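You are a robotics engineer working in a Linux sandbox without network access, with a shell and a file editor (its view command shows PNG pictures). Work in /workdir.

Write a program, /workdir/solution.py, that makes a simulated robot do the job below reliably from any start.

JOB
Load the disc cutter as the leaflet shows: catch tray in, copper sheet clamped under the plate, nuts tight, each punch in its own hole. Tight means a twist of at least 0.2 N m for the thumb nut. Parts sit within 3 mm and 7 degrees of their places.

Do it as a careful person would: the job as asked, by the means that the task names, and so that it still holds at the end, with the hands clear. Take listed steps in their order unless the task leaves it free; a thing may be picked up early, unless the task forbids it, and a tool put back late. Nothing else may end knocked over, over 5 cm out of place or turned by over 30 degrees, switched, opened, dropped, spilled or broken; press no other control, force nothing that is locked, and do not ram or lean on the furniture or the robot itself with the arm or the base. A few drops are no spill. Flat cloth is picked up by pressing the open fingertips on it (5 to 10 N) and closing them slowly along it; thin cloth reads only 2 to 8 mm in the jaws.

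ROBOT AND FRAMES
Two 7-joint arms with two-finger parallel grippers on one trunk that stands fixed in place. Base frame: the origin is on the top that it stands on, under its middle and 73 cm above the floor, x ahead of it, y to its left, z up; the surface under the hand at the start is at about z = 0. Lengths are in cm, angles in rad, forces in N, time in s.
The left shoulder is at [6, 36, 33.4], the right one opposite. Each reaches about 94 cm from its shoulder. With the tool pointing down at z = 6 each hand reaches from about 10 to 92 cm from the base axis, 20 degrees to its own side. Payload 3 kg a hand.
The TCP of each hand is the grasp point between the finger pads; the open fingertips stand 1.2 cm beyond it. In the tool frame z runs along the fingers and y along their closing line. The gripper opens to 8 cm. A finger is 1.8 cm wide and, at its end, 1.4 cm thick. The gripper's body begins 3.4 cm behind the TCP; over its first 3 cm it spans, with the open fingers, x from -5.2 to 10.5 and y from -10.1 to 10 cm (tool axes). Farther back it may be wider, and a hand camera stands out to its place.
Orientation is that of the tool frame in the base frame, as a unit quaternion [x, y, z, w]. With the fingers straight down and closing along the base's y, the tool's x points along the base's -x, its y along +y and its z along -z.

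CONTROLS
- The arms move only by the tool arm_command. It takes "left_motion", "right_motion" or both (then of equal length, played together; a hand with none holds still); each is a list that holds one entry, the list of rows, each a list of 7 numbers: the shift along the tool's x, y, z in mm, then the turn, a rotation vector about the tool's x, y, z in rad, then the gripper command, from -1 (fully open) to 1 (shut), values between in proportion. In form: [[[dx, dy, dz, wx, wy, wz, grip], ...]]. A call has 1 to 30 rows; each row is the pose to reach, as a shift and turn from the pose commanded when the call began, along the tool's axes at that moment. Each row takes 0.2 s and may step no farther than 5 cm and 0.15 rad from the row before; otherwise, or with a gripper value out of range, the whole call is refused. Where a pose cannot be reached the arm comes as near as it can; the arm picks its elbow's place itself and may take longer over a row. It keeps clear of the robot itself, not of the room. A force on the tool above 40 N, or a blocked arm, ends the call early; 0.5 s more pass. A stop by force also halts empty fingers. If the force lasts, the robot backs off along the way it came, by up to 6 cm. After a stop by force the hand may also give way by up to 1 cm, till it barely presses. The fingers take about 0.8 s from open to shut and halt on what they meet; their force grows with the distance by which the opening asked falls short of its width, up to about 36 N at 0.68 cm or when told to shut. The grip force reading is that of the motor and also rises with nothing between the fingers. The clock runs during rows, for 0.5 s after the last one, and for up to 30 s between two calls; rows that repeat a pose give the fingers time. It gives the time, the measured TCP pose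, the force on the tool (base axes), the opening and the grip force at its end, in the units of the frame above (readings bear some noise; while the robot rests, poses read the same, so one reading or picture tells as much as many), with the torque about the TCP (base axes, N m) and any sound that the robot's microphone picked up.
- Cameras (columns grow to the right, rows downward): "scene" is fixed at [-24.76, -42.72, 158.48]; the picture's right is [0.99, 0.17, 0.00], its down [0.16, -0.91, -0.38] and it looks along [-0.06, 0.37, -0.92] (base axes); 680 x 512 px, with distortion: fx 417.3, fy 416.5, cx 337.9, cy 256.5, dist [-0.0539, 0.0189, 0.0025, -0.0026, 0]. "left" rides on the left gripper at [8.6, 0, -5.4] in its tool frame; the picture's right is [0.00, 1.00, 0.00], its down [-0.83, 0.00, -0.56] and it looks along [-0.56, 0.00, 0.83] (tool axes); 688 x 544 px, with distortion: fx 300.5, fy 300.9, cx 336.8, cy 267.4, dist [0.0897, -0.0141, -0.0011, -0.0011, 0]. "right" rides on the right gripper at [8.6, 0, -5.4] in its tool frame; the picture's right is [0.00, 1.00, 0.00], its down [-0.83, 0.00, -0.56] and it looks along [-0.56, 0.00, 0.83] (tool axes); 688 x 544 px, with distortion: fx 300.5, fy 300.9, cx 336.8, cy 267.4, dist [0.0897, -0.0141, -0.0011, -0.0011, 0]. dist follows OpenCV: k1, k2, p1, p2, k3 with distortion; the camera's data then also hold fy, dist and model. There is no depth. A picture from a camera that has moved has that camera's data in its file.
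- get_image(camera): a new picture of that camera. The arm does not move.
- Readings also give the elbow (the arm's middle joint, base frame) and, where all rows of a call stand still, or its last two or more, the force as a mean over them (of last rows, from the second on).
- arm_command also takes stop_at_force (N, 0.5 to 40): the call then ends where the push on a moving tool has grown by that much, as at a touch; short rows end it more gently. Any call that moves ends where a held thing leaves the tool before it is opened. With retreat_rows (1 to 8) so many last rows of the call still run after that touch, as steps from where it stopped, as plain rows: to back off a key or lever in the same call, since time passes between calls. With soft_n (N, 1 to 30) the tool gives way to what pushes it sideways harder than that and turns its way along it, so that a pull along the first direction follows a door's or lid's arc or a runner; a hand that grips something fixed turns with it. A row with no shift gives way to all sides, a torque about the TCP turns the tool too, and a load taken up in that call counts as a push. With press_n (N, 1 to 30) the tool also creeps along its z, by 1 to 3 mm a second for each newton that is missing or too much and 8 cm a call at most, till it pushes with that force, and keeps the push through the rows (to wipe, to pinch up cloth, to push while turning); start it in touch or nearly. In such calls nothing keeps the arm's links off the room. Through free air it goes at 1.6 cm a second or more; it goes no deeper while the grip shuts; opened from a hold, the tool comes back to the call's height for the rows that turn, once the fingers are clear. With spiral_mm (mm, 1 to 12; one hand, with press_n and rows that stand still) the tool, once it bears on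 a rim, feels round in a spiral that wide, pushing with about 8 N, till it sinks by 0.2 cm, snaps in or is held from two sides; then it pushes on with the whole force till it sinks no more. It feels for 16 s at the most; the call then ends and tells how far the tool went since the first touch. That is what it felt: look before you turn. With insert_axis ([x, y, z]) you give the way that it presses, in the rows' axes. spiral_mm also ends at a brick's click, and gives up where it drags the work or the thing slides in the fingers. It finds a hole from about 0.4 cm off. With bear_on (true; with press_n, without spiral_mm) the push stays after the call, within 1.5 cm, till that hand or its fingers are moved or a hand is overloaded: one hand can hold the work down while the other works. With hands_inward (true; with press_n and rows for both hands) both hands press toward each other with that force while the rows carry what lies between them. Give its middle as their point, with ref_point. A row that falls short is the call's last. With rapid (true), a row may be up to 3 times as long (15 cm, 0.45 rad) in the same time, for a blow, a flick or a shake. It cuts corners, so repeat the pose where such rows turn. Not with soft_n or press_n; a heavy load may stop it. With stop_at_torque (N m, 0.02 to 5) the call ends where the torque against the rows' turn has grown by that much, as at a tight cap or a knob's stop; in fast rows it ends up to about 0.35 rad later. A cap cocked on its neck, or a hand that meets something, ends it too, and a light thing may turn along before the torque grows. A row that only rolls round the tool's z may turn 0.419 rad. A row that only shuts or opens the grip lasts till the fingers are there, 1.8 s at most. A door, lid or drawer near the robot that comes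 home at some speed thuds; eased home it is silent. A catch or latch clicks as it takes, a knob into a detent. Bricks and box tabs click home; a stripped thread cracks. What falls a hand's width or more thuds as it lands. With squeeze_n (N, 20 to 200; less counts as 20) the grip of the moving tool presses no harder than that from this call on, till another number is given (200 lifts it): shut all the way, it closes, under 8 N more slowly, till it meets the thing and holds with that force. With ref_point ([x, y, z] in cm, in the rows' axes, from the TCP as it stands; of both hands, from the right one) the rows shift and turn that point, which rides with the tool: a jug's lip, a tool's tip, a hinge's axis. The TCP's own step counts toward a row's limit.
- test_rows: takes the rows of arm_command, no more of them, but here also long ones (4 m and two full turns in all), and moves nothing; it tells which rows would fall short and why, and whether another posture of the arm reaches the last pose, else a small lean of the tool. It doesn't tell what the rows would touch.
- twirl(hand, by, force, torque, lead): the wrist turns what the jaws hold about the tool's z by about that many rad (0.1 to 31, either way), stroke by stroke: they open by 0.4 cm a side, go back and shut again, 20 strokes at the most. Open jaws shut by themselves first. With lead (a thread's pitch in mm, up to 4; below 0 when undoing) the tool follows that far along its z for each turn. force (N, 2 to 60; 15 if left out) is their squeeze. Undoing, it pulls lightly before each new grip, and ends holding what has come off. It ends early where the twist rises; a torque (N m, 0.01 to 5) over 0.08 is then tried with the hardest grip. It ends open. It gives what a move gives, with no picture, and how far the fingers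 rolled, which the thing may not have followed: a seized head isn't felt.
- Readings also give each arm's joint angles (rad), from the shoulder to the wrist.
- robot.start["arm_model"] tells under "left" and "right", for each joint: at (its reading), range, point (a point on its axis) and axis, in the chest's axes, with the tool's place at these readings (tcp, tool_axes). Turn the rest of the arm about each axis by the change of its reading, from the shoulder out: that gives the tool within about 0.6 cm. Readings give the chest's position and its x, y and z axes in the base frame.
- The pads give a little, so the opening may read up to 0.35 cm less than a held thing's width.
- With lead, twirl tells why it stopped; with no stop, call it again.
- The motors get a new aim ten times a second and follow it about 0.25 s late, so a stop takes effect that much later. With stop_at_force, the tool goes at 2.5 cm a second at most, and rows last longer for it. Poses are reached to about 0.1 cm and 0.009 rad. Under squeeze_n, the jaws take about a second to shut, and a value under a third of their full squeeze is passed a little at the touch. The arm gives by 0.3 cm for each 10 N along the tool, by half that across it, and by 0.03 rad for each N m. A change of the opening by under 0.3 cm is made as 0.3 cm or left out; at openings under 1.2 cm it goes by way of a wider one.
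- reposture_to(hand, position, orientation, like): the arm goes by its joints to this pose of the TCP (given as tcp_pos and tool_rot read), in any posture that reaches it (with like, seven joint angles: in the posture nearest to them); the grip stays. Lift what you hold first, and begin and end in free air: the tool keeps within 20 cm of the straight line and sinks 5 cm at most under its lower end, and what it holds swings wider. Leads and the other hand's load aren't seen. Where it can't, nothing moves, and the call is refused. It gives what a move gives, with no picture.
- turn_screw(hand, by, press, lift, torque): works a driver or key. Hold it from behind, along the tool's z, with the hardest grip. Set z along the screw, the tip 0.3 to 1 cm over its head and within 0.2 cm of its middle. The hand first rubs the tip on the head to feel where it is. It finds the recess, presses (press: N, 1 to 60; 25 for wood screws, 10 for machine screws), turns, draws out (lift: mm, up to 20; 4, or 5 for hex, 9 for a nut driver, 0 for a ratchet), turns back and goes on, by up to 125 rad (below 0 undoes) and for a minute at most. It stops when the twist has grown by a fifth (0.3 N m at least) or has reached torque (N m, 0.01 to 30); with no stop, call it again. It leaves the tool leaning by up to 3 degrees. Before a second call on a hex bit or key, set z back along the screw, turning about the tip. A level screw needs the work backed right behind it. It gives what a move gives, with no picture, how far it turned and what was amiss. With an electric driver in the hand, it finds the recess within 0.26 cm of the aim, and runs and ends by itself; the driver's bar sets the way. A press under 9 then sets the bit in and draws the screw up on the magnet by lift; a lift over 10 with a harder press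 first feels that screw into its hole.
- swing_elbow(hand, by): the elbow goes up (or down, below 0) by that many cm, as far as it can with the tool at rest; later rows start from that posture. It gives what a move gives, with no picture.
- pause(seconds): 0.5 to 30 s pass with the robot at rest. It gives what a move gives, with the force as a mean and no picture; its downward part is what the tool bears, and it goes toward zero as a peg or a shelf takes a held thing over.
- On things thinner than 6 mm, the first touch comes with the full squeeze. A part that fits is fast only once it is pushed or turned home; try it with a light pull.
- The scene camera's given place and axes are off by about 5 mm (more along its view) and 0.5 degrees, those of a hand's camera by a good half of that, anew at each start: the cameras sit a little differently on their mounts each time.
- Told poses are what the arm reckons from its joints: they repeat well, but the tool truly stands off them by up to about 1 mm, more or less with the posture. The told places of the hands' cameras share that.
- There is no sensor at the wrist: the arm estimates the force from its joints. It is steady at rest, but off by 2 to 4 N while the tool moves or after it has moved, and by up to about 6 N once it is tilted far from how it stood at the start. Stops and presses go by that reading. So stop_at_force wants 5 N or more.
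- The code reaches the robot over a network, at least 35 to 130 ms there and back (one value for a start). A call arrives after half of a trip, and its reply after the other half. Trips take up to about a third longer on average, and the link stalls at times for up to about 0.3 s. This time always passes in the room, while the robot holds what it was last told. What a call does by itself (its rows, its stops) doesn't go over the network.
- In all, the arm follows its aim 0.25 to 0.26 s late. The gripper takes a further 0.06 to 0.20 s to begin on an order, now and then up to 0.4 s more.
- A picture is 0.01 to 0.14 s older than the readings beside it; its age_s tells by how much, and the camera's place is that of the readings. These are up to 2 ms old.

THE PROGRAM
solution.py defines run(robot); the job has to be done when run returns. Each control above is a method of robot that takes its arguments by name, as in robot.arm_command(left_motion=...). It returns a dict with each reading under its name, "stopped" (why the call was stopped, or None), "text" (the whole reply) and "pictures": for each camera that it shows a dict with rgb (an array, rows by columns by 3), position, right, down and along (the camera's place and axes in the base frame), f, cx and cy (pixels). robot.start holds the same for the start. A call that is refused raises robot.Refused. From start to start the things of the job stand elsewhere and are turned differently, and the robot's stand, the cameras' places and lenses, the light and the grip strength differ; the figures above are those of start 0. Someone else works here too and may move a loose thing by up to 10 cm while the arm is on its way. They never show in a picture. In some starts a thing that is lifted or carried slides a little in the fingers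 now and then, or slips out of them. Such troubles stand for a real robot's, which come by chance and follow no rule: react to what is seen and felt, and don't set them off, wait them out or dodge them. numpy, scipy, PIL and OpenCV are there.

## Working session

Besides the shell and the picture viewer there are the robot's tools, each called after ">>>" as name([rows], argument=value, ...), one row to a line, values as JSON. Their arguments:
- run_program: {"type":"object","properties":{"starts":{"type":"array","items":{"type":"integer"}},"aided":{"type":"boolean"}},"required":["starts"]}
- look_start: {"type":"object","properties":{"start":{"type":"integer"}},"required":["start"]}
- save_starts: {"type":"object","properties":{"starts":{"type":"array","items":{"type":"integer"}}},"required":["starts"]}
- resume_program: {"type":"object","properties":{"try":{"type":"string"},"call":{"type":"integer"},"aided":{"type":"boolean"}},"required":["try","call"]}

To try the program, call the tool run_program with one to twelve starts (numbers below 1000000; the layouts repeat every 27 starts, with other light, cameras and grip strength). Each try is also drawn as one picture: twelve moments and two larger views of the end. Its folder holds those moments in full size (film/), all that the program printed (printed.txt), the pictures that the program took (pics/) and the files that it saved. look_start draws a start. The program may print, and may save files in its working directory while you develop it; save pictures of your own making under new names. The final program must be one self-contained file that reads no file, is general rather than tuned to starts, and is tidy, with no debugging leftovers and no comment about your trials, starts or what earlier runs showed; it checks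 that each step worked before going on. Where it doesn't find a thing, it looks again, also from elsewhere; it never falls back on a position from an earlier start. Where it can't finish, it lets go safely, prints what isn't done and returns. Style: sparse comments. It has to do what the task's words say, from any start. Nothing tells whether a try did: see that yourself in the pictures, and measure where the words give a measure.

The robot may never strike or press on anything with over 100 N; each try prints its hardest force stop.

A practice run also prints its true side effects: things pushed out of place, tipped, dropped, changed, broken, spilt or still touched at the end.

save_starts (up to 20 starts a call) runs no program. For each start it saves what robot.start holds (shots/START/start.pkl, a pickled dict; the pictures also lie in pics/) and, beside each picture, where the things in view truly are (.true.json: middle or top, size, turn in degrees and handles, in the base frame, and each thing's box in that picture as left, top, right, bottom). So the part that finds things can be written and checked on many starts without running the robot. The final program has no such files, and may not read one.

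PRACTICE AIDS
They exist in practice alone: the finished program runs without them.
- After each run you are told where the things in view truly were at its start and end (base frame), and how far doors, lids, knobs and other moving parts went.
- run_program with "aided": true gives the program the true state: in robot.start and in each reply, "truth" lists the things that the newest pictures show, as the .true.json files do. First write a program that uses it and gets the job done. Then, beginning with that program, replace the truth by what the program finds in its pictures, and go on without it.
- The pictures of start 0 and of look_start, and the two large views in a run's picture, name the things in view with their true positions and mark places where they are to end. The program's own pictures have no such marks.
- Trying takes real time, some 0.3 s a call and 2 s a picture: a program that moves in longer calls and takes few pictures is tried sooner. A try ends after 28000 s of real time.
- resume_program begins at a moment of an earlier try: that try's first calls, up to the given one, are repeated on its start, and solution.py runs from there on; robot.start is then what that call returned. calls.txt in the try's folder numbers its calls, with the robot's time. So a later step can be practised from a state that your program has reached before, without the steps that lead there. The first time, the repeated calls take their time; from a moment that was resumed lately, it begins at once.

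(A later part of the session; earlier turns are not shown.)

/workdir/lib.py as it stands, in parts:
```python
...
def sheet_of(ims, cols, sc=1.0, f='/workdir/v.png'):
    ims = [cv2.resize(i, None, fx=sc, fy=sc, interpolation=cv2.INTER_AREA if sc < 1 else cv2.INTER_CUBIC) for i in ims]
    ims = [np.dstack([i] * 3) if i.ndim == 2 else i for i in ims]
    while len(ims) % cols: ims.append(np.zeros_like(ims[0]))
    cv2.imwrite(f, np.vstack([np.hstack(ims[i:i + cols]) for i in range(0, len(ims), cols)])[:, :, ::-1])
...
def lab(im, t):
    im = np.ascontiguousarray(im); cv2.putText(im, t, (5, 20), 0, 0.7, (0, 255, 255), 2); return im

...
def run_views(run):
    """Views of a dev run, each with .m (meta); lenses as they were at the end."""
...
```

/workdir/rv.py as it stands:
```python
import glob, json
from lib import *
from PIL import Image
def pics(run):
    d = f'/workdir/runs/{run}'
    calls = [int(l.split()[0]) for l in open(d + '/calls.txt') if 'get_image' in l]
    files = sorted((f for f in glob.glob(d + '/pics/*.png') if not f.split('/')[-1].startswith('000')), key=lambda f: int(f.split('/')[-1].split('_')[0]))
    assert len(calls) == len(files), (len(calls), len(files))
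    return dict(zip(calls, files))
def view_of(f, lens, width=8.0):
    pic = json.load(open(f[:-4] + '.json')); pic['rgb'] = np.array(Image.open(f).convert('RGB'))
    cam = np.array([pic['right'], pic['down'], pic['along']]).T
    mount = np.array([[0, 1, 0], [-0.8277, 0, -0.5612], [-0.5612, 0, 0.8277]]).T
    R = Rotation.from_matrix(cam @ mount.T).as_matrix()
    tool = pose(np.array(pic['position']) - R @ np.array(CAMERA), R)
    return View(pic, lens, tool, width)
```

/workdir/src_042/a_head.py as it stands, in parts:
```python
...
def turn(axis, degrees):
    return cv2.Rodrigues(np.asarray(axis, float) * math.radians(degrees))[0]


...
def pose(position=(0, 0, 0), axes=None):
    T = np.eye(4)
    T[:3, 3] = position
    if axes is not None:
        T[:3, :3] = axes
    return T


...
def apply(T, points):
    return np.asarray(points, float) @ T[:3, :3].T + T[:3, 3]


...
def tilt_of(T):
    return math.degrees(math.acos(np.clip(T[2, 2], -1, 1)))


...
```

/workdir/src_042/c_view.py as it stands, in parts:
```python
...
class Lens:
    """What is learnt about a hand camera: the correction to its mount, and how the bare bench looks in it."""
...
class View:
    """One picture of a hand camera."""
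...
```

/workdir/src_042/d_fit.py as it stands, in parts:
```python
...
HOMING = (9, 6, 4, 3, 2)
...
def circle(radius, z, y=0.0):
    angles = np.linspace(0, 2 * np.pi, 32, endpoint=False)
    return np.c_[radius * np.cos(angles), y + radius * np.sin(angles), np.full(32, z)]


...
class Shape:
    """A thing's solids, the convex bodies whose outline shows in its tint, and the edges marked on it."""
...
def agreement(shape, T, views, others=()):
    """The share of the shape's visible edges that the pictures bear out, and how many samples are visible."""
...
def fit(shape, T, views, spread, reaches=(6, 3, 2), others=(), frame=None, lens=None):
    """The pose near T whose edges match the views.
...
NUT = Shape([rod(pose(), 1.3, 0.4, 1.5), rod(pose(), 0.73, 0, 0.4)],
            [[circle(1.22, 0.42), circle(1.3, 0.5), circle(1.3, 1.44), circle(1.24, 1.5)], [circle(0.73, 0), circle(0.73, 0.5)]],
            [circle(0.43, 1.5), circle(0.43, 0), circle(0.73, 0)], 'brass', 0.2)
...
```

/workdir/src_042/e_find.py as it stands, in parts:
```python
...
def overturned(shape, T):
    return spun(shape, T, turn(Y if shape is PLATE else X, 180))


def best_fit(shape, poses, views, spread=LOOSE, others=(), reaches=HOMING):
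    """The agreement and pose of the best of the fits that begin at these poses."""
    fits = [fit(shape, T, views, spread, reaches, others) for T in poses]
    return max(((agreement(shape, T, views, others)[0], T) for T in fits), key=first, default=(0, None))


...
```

View /workdir/v.png

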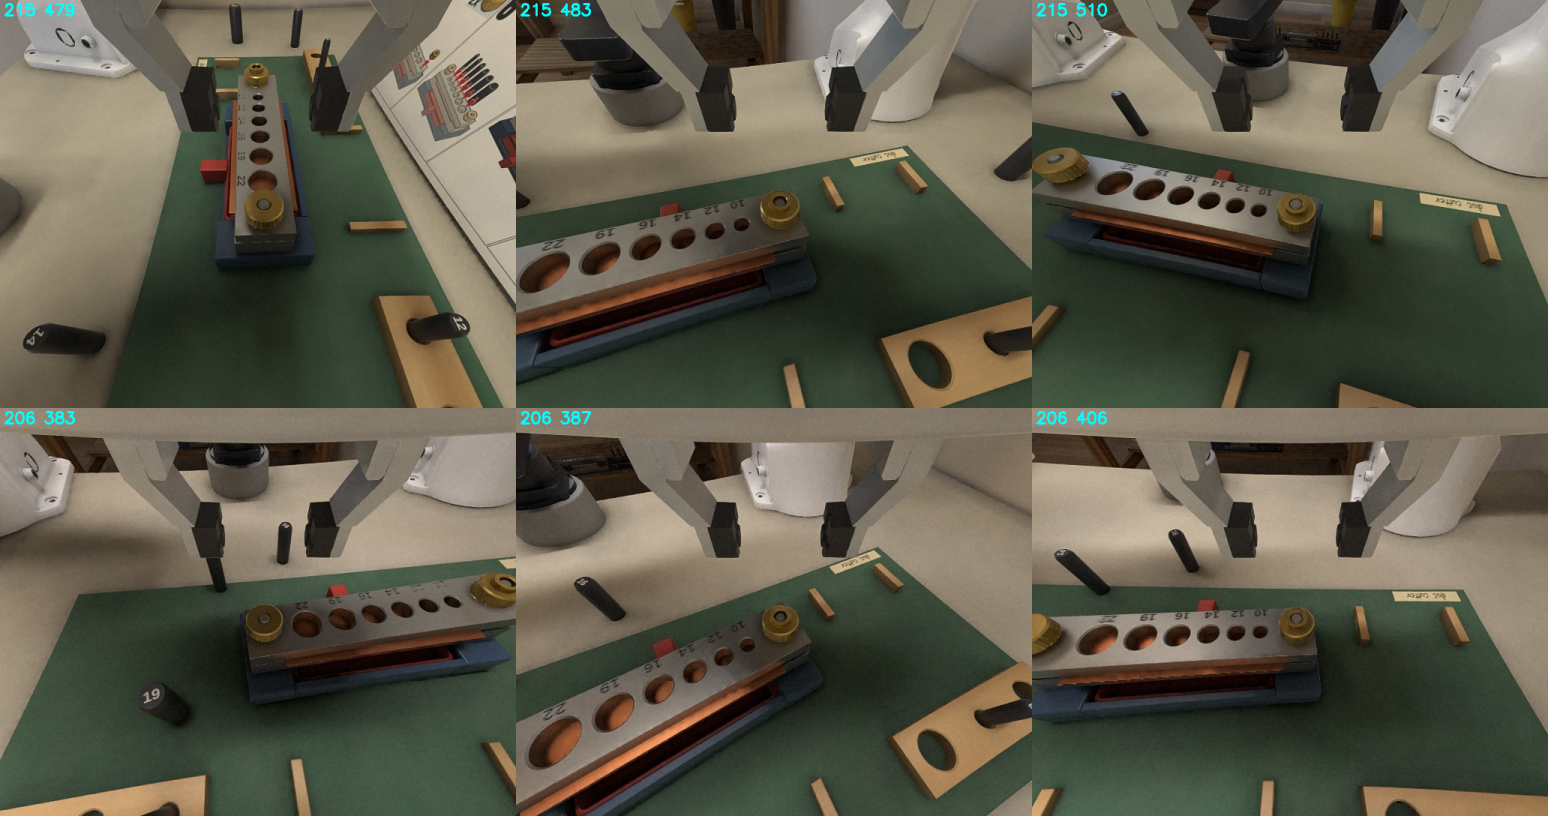

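```bash
cd /workdir; python - <<'E'
import sys; sys.path.insert(0,'.')
from rv import *
ims=[]
for run,lo,hi in (('042_start215',230,430),('042_start206',140,335)):
    P=pics(run)
    ns=[n for n in P if lo<=n<=hi]
    print(run,ns)
    ims=[lab(np.array(Image.open(P[n]).convert('RGB'))[::-1,::-1],f'{n} {P[n].split("_")[-1][0]}') for n in ns]
    sheet_of(ims,8,0.36,f'/workdir/v{run[-3:]}.png')
E
```

```text
042_start215 [232, 237, 240, 244, 247, 250, 258, 262, 267, 270, 274, 277, 280, 289, 295, 298, 303, 306, 309, 317, 323, 326, 334, 337, 340, 343, 346, 349, 352, 356, 359, 362, 365, 368, 371, 374, 381, 384, 389, 395, 400, 403, 406, 416, 421]
042_start206 [140, 144, 147, 157, 163, 166, 170, 174, 177, 187, 193, 196, 206, 210, 214, 218, 222, 226, 230, 234, 238, 242, 246, 250, 254, 258, 262, 266, 272, 275, 279, 282, 285, 292, 297, 300, 304, 307, 310, 320, 325]
```

View /workdir/v215.png

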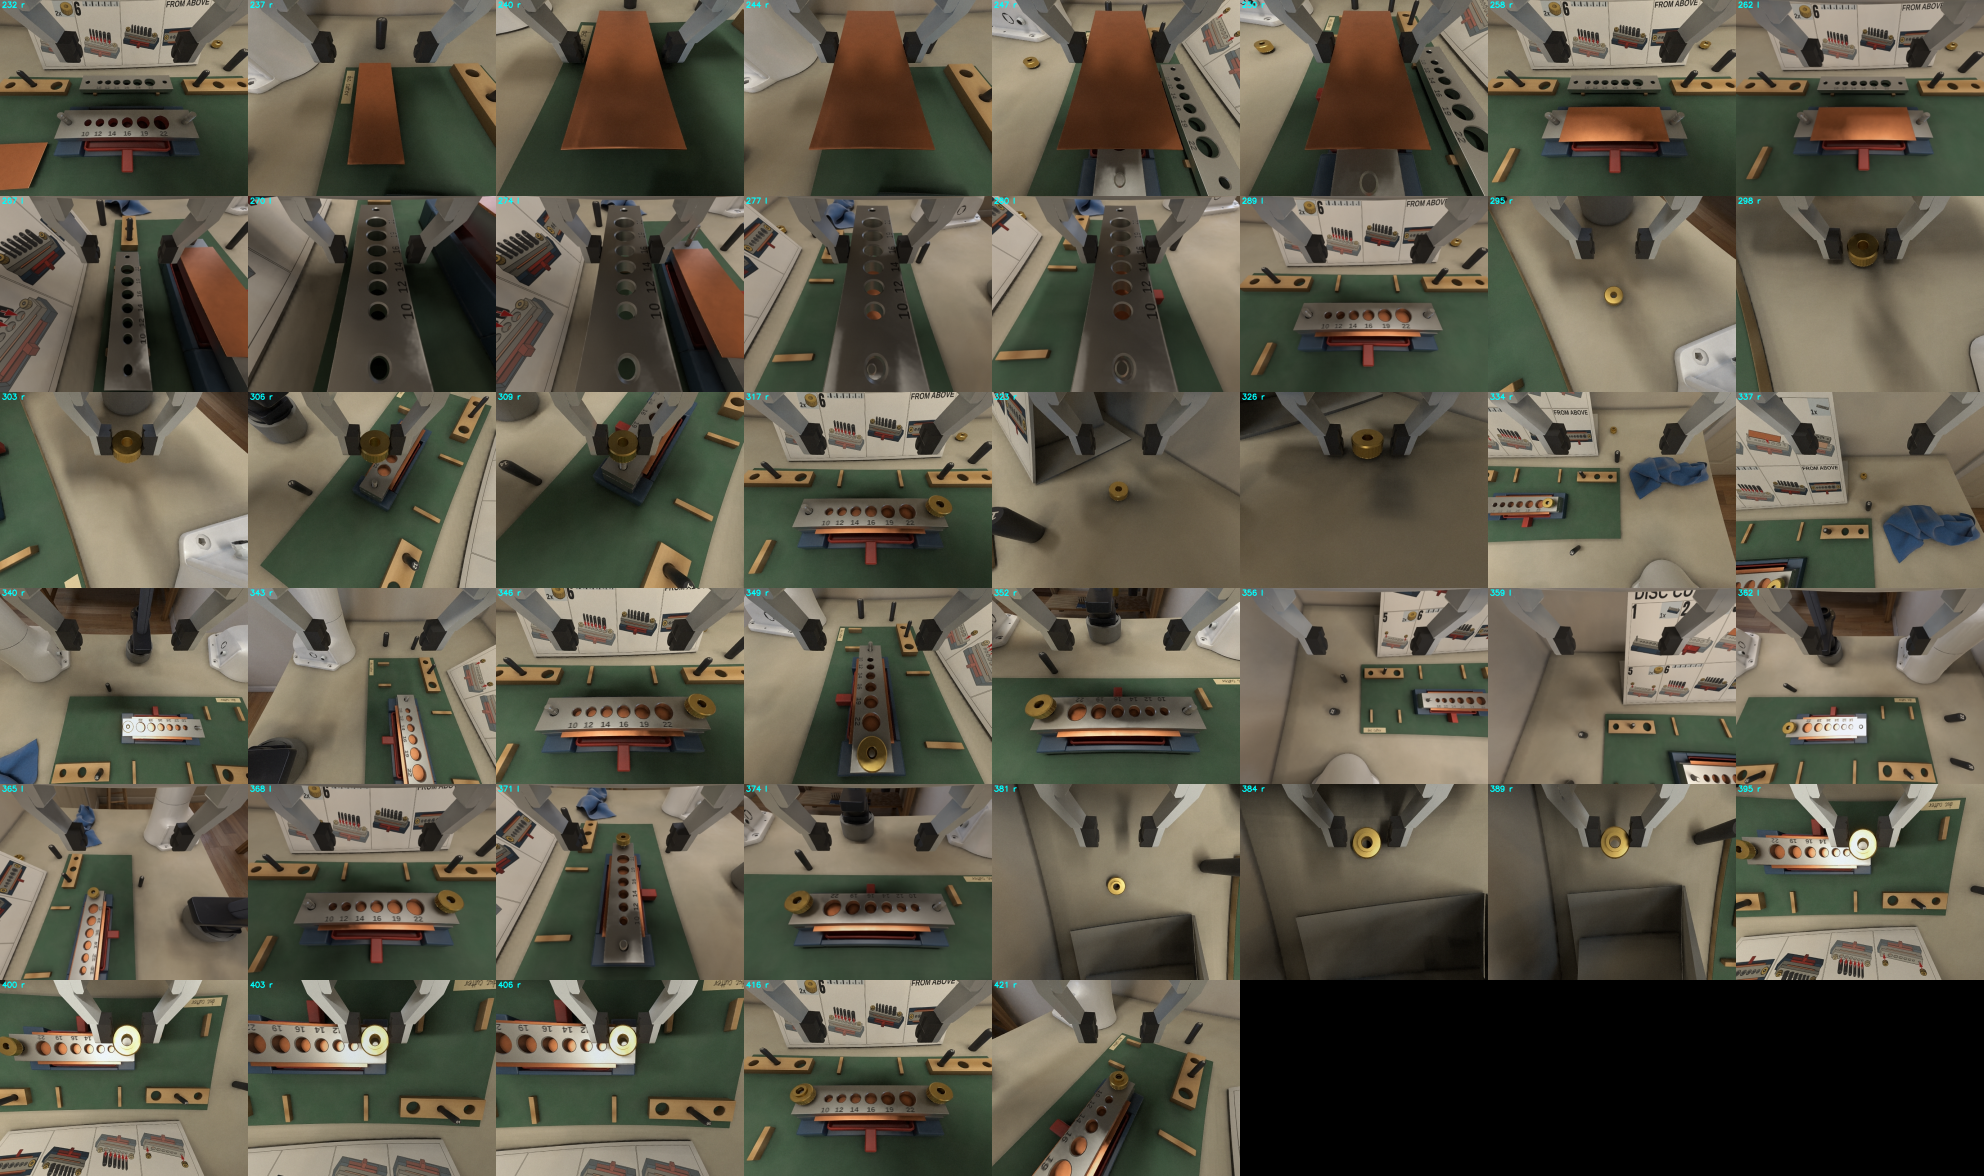

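View /workdir/v206.png

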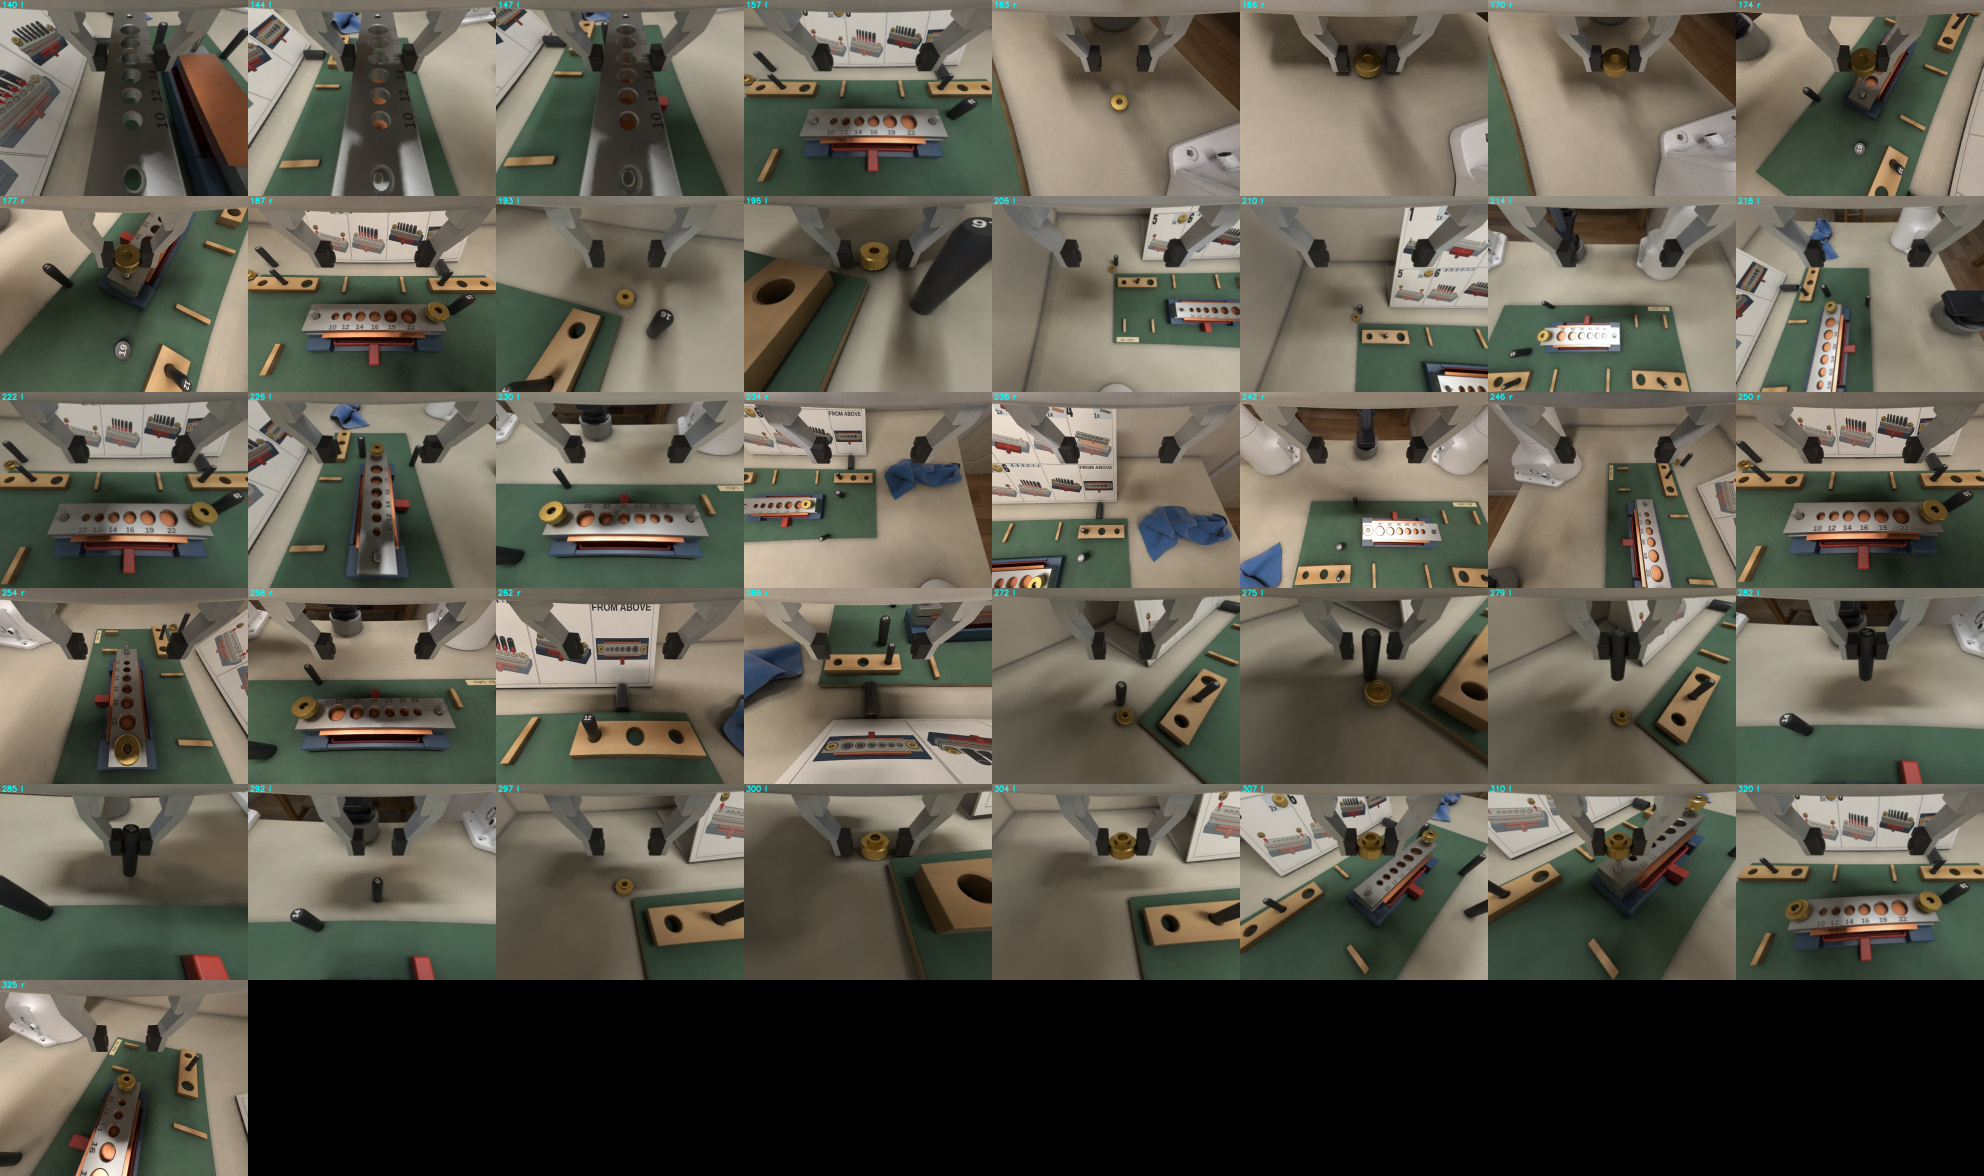

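```bash
cd /workdir; ls runs/*/views.pkl | wc -l; cat > nutset.py <<'E'
import sys; sys.path.insert(0,'.')
from rv import *
out=[]
for f in sorted(glob.glob('runs/*/views.pkl')):
    run=f.split('/')[1]
    if int(run[:3])<30: continue
    try: V=run_views(run)
    except Exception as e: print(run,e); continue
    ns=list(V.meta)
    for a,b in zip(ns,ns[1:]):
        ma,mb=V.meta[a],V.meta[b]
        if ma['tag']==mb['tag']=='reach_for' and b-a<6:
            nuts=[t for t in mb['truth'] if 'nut' in t['name'] and np.linalg.norm(np.array(t['centre'])-mb['tool'][:3,3])<2.2]
            if nuts:
                Ts=[T for T,d in mb['state']['parts'][3:5] if T is not None]
                T=min(Ts,key=lambda T:np.linalg.norm(apply(T,NUT.middle)-nuts[0]['centre']))
                out.append(dict(run=run,n=a,views=[V[a],V[b]],T=T,tilt=nuts[0]['tilt'],centre=nuts[0]['centre']))
                print(run,a,nuts[0]['tilt'],round(tilt_of(T)),end=' | ')
for o in out:
    o['views']=[dict(v.__dict__,lens=v.lens.__dict__,m=None) for v in o['views']]
pickle.dump(out,open('nutset.pkl','wb'))
print(len(out))
E
time python nutset.py
```

```text
56
030_start109 206 0 0 | 030_start109 237 0 0 | 030_start110 67 0 0 | 030_start110 196 0 0 | 030_start110 303 0 0 | 030_start111 194 0 0 | 030_start111 221 0 0 | 030_start112 254 0 0 | 030_start112 286 0 0 | 030_start112 358 0 0 | 030_start114 76 0 0 | 030_start114 384 0 0 | 030_start114 473 0 0 | 030_start114 503 0 0 | 030_start116 180 0 0 | 030_start116 207 0 0 | 032_start109 348 0 0 | 032_start109 376 0 0 | 032_start110 61 0 0 | 032_start110 181 0 0 | 032_start110 212 0 0 | 032_start116 152 0 0 | 032_start116 181 0 0 | 032_start117 183 0 0 | 032_start117 211 0 0 | 032_start120 173 0 0 | 032_start120 200 0 0 | 032_start5 163 0 0 | 032_start5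 195 90 90 | 033_start122 88 0 0 | 033_start123 140 0 0 | 033_start124 61 0 0 | 034_start121 366 0 179 | 034_start121 479 180 0 | 034_start126 161 51 49 | 034_start128 67 0 0 | 034_start131 55 0 0 | 039_start149 62 0 0 | 039_start149 146 180 179 | 039_start149 284 0 0 | 039_start149 361 0 0 | 039_start149 391 90 90 | 039_start150 60 0 0 | 039_start150 146 47 47 | 039_start150 272 0 0 | 039_start150 355 0 0 | 039_start150 384 180 180 | 039_start151 54 0 0 | 039_start151 276 0 0 | 039_start151 344 0 0 | 039_start151 372 0 0 | 039_start152 160 0 0 | 039_start152 236 0 0 | 039_start152 265 180 179 | 039_start153 93 51 50 | 039_start153 171 180 179 | 039_start153 306 0 0 | 039_start153 334 0 0 | 039_start153 413 180 180 | 039_start154 162 0 0 | 039_start154 237 0 0 | 039_start154 264 0 0 | 039_start154 418 0 0 | 040_start155 54 0 0 | 040_start155 243 0 0 | 040_start155 271 0 0 | 040_start156 193 0 0 | 040_start156 224 0 0 | 040_start157 153 0 0 | 040_start157 183 0 0 | 040_start157 261 0 0 | 040_start158 55 0 0 | 040_start158 1138 90 90 | 040_start158 1165 90 90 | 040_start158 1273 90 90 | 040_start159 159 0 0 | 040_start159 190 53 53 | 040_start160 268 0 0 | 040_start160 299 52 53 | 040_start176 70 0 0 | 040_start176 200 0 0 | 040_start176 228 0 0 | 82
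real	0m8.004s
user	0m5.190s
sys	0m2.186s
```

```bash
cd /workdir; cat > nuttest.py <<'E'
import sys; sys.path.insert(0,'.')
from rv import *
def load():
    S=pickle.load(open('nutset.pkl','rb'))
    for o in S:
        vs=[]
        for d in o['views']:
            v=View.__new__(View); v.__dict__.update(d); l=Lens(); l.__dict__.update(d['lens']); v.lens=l; vs.append(v)
        o['views']=vs
    for run,pairs in (('042_start215',((295,298,0),(323,326,0),(381,384,180))),('042_start206',((163,166,0),(193,196,0),(297,300,180)))):
        P=pics(run)
        for a,b,t in pairs:
            lens=Lens(); h=P[a].split('_')[-1]
            view_of([f for n,f in P.items() if f.endswith(h)][0],lens)
            vs=[view_of(P[n],lens,4.2 if n in(295,298,323,326,163,166,193,196,381,384,297,300) else 8) for n in (a,b)]
            p=apply(vs[1].tool,(0,0,0.5))*[1,1,0]
            T=fit(NUT,pose(p),vs,(1,1,.2,.3,.3,1),(14,9,6,4,3))
            S.append(dict(run=run,n=a,views=vs,T=T,tilt=t,centre=p))
    return S
if __name__=='__main__':
    S=load()
    COLLAR=Shape(NUT.blocks,marks=[circle(0.73,0),circle(0.73,0.39)],step=0.2)
    for o in sorted(S,key=lambda o:o['tilt']):
        T=o['T']; row=[]
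        if (tilt_of(T)>90): T=overturned(NUT,T) if o['tilt'] in (0,180) else T
        for vs in (o['views'][:1],o['views'][1:],o['views']):
            sp=(0.5,0.5,0.2,3,3,3)
            up=best_fit(NUT,[T],vs,sp,(),HOMING)
            dn=best_fit(NUT,[overturned(NUT,up[1]),up[1]@pose(1.94*Z,turn(X,180))],vs,sp,(),(6,4,3,2))
            c,n=agreement(COLLAR,dn[1],vs)
            row.append(f'up {up[0]:.2f} dn {dn[0]:.2f} d {dn[0]-up[0]:+.2f} col {c:.2f}')
        print(o['run'][:3],o['run'][-3:],o['n'],o['tilt'],' | '.join(row))
E
time python nuttest.py > o1.txt; awk '$4!=0' o1.txt; echo; awk '$4==0' o1.txt | sort -k28,28gr | head -14; echo;  awk '$4==0' o1.txt | sort -k12,12gr | head -8
```

```text
039 150 146 47 up 0.87 dn 0.63 d -0.24 col 0.17 | up 0.85 dn 0.57 d -0.28 col 0.10 | up 0.70 dn 0.47 d -0.23 col 0.10
034 126 161 51 up 0.84 dn 0.64 d -0.20 col 0.04 | up 0.81 dn 0.58 d -0.23 col 0.05 | up 0.78 dn 0.53 d -0.25 col 0.04
039 153 93 51 up 0.80 dn 0.63 d -0.17 col 0.05 | up 0.81 dn 0.57 d -0.23 col 0.06 | up 0.71 dn 0.47 d -0.24 col 0.05
040 160 299 52 up 0.84 dn 0.53 d -0.31 col 0.18 | up 0.63 dn 0.49 d -0.14 col 0.03 | up 0.72 dn 0.49 d -0.23 col 0.11
040 159 190 53 up 0.75 dn 0.53 d -0.22 col 0.43 | up 0.76 dn 0.41 d -0.35 col 0.50 | up 0.72 dn 0.46 d -0.26 col 0.43
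032 rt5 195 90 up 0.85 dn 0.57 d -0.28 col 0.15 | up 0.76 dn 0.50 d -0.26 col 0.05 | up 0.74 dn 0.49 d -0.25 col 0.10
039 149 391 90 up 0.74 dn 0.61 d -0.13 col 0.73 | up 0.75 dn 0.52 d -0.23 col 0.50 | up 0.74 dn 0.55 d -0.18 col 0.65
040 158 1138 90 up 0.60 dn 0.64 d +0.04 col 0.78 | up 0.61 dn 0.49 d -0.12 col 0.53 | up 0.60 dn 0.54 d -0.06 col 0.69
040 158 1165 90 up 0.91 dn 0.66 d -0.25 col 0.28 | up 0.83 dn 0.58 d -0.26 col 0.17 | up 0.84 dn 0.59 d -0.26 col 0.20
040 158 1273 90 up 0.88 dn 0.57 d -0.32 col 0.16 | up 0.67 dn 0.49 d -0.18 col 0.12 | up 0.74 dn 0.51 d -0.23 col 0.13
034 121 479 180 up 0.78 dn 0.77 d -0.01 col 0.56 | up 0.60 dn 0.81 d +0.21 col 0.74 | up 0.67 dn 0.77 d +0.10 col 0.66
039 149 146 180 up 0.75 dn 0.74 d -0.00 col 0.65 | up 0.40 dn 0.61 d +0.21 col 0.81 | up 0.43 dn 0.67 d +0.25 col 0.70
039 150 384 180 up 0.70 dn 0.77 d +0.06 col 0.67 | up 0.43 dn 0.67 d +0.24 col 0.75 | up 0.58 dn 0.70 d +0.13 col 0.69
039 152 265 180 up 0.51 dn 0.73 d +0.22 col 0.81 | up 0.71 dn 0.73 d +0.02 col 0.72 | up 0.62 dn 0.72 d +0.10 col 0.73
039 153 171 180 up 0.75 dn 0.79 d +0.03 col 0.56 | up 0.51 dn 0.78 d +0.28 col 0.70 | up 0.62 dn 0.77 d +0.15 col 0.61
039 153 413 180 up 0.67 dn 0.73 d +0.06 col 0.66 | up 0.58 dn 0.75 d +0.16 col 0.82 | up 0.62 dn 0.73 d +0.11 col 0.72
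042 215 381 180 up 0.70 dn 0.69 d -0.01 col 0.57 | up 0.72 dn 0.63 d -0.09 col 0.40 | up 0.67 dn 0.65 d -0.02 col 0.51
042 206 297 180 up 0.73 dn 0.84 d +0.11 col 0.74 | up 0.56 dn 0.82 d +0.26 col 0.75 | up 0.63 dn 0.81 d +0.17 col 0.76

033 123 140 0 up 0.81 dn 0.56 d -0.26 col 0.16 | up 0.37 dn 0.24 d -0.13 col 0.30 | up 0.54 dn 0.39 d -0.15 col 0.20
042 206 163 0 up 0.69 dn 0.56 d -0.13 col 0.20 | up 0.87 dn 0.61 d -0.26 col 0.41 | up 0.76 dn 0.56 d -0.20 col 0.33
030 110 67 0 up 0.72 dn 0.52 d -0.20 col 0.20 | up 0.59 dn 0.35 d -0.24 col 0.20 | up 0.62 dn 0.41 d -0.21 col 0.18
032 110 61 0 up 0.71 dn 0.52 d -0.19 col 0.18 | up 0.64 dn 0.33 d -0.31 col 0.16 | up 0.64 dn 0.41 d -0.23 col 0.18
042 215 295 0 up 0.77 dn 0.64 d -0.13 col 0.18 | up 0.89 dn 0.62 d -0.27 col 0.30 | up 0.78 dn 0.53 d -0.25 col 0.23
034 128 67 0 up 0.76 dn 0.49 d -0.27 col 0.14 | up 0.71 dn 0.41 d -0.30 col 0.14 | up 0.67 dn 0.40 d -0.26 col 0.12
040 157 153 0 up 0.65 dn 0.36 d -0.29 col 0.12 | up 0.54 dn 0.29 d -0.25 col 0.25 | up 0.58 dn 0.32 d -0.26 col 0.17
030 114 76 0 up 0.82 dn 0.53 d -0.28 col 0.16 | up 0.72 dn 0.38 d -0.33 col 0.16 | up 0.75 dn 0.47 d -0.28 col 0.15
040 160 268 0 up 0.87 dn 0.58 d -0.28 col 0.07 | up 0.94 dn 0.57 d -0.37 col 0.12 | up 0.84 dn 0.55 d -0.28 col 0.11
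030 114 384 0 up 0.90 dn 0.56 d -0.35 col 0.15 | up 0.87 dn 0.55 d -0.32 col 0.16 | up 0.82 dn 0.53 d -0.29 col 0.17
032 109 376 0 up 0.74 dn 0.44 d -0.29 col 0.16 | up 0.82 dn 0.49 d -0.34 col 0.21 | up 0.73 dn 0.44 d -0.29 col 0.19
034 131 55 0 up 0.89 dn 0.55 d -0.34 col 0.17 | up 0.80 dn 0.54 d -0.25 col 0.28 | up 0.83 dn 0.54 d -0.29 col 0.22
039 150 60 0 up 0.74 dn 0.47 d -0.27 col 0.11 | up 0.70 dn 0.42 d -0.29 col 0.15 | up 0.73 dn 0.44 d -0.29 col 0.12
039 152 160 0 up 0.79 dn 0.61 d -0.17 col 0.39 | up 0.96 dn 0.59 d -0.37 col 0.14 | up 0.87 dn 0.58 d -0.29 col 0.27

039 152 160 0 up 0.79 dn 0.61 d -0.17 col 0.39 | up 0.96 dn 0.59 d -0.37 col 0.14 | up 0.87 dn 0.58 d -0.29 col 0.27
030 114 503 0 up 0.79 dn 0.54 d -0.25 col 0.32 | up 0.75 dn 0.50 d -0.26 col 0.58 | up 0.76 dn 0.44 d -0.31 col 0.35
032 116 152 0 up 0.86 dn 0.64 d -0.22 col 0.31 | up 0.81 dn 0.46 d -0.35 col 0.26 | up 0.81 dn 0.46 d -0.34 col 0.22
030 116 180 0 up 0.89 dn 0.62 d -0.27 col 0.29 | up 0.80 dn 0.39 d -0.41 col 0.22 | up 0.82 dn 0.47 d -0.35 col 0.22
039 149 361 0 up 0.88 dn 0.56 d -0.32 col 0.26 | up 0.86 dn 0.50 d -0.35 col 0.14 | up 0.87 dn 0.53 d -0.33 col 0.20
039 153 306 0 up 0.92 dn 0.61 d -0.31 col 0.23 | up 0.80 dn 0.49 d -0.32 col 0.15 | up 0.85 dn 0.53 d -0.32 col 0.18
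030 110 67 0 up 0.72 dn 0.52 d -0.20 col 0.20 | up 0.59 dn 0.35 d -0.24 col 0.20 | up 0.62 dn 0.41 d -0.21 col 0.18
039 154 237 0 up 0.85 dn 0.54 d -0.30 col 0.20 | up 0.81 dn 0.48 d -0.34 col 0.14 | up 0.82 dn 0.51 d -0.31 col 0.17
real	0m10.115s
user	0m9.669s
sys	0m0.615s
```

```bash
cd /workdir; python - <<'E'
import sys; sys.path.insert(0,'.')
from rv import *
fs=sorted(glob.glob('runs/042_start223/pics/*.png'),key=lambda f:int(f.split('/')[-1].split('_')[0]))
print([f.split('/')[-1][:-4] for f in fs[-50:]])
ims=[lab(np.array(Image.open(f).convert('RGB'))[::-1,::-1],f.split('/')[-1][:-4]) for f in fs[-35:]]
sheet_of(ims,7,0.41)
E
ls -la --time-style=full-iso runs/042_start223 runs/040_start161 | head -20; cat runs/040_start161/printed.txt; tail -3 runs/040_start161/log.txt; ps aux --sort=-%cpu | head -5 | cut -c1-200
```

```text
['473_right', '476_right', '483_left', '489_left', '492_left', '495_left', '498_left', '501_left', '504_left', '507_left', '512_right', '515_right', '518_right', '521_right', '524_right', '527_right', '530_right', '533_right', '537_right', '544_left', '547_left', '552_left', '557_left', '560_left', '570_left', '575_right', '605_right', '610_right', '639_right', '643_right', '654_right', '661_left', '664_left', '668_left', '671_left', '674_left', '683_left', '689_right', '692_right', '697_right', '700_right', '704_right', '713_right', '719_left', '722_left', '727_left', '732_left', '734_right', '742_right', '747_right']
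runs/040_start161:
total 208
drwxr-xr-x   4 agent agent   4096 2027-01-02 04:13:12.491965081 +0000 .
drwxr-xr-x 100 agent agent   4096 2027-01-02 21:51:14.936897066 +0000 ..
drwxr-xr-x   2 agent agent  36864 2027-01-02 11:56:10.179592086 +0000 .link
-rw-r--r--   1 agent agent  22498 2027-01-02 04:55:09.528057076 +0000 log.txt
drwxr-xr-x   2 agent agent  12288 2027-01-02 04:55:09.109028909 +0000 pics
-rw-r--r--   1 agent agent    134 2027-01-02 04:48:49.947237498 +0000 printed.txt
-rw-r--r--   1 agent agent 118092 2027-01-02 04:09:10.231365601 +0000 solution.py

runs/042_start223:
total 176
drwxr-xr-x   4 agent agent   4096 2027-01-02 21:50:23.900895201 +0000 .
drwxr-xr-x 100 agent agent   4096 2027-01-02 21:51:14.936897066 +0000 ..
drwxr-xr-x   2 agent agent  36864 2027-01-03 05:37:03.857918577 +0000 .link
drwxr-xr-x   2 agent agent  12288 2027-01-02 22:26:29.520291445 +0000 pics
-rw-r--r--   1 agent agent    190 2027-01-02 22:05:38.664928635 +0000 printed.txt
-rw-r--r--   1 agent agent 112496 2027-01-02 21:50:23.490516001 +0000 solution.py
Trouble: the 14 mm punch is not where it was.
Trouble: a part slipped out of the fingers.
Trouble: a part slipped out of the fingers.
[633 1288s cpu190]   sight 14 mm punch at[7.4, -5.4, 29.4] tilt 29 s0.39 ERR[-0.12, -0.1, -0.03] truetilt 31 change [-0.0, 0.01, -0.01] -0.2 w 1.29 | cutter 
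[642 1302s cpu190]   sight 14 mm punch at[7.5, -5.3, 29.3] tilt 30 s0.39 ERR[-0.06, -0.12, -0.06] truetilt 30 change [-0.04, -0.02, -0.04] -0.3 w 1.41 | cutter 
[647 1311s cpu191]   sight 14 mm punch at[0.0, 2.6, 14.9] tilt 16 s0.39 ERR[-0.01, 0.01, 0.04] truetilt 15 change [0.0, -0.0, 0.02] -0.2 w 1.41 | cutter [-0.03, 0.07, -0.02] truetilt 0 dyaw 0.4
USER       PID %CPU %MEM    VSZ   RSS TTY      STAT START   TIME COMMAND
root         1  0.3  0.3  67412 14692 ?        S<Ll Jan01   8:47 /process_api --firecracker-init --addr 0.0.0.0:2024 --max-ws-buffer-size 32768 --block-local-connections --log-vsock-port 5002 --contro
root     13443  0.1  0.0      0     0 ?        I    05:37   0:00 [kdamond.0]
root        51  0.0  0.0      0     0 ?        S    Jan01   0:42 [kswapd0]
```

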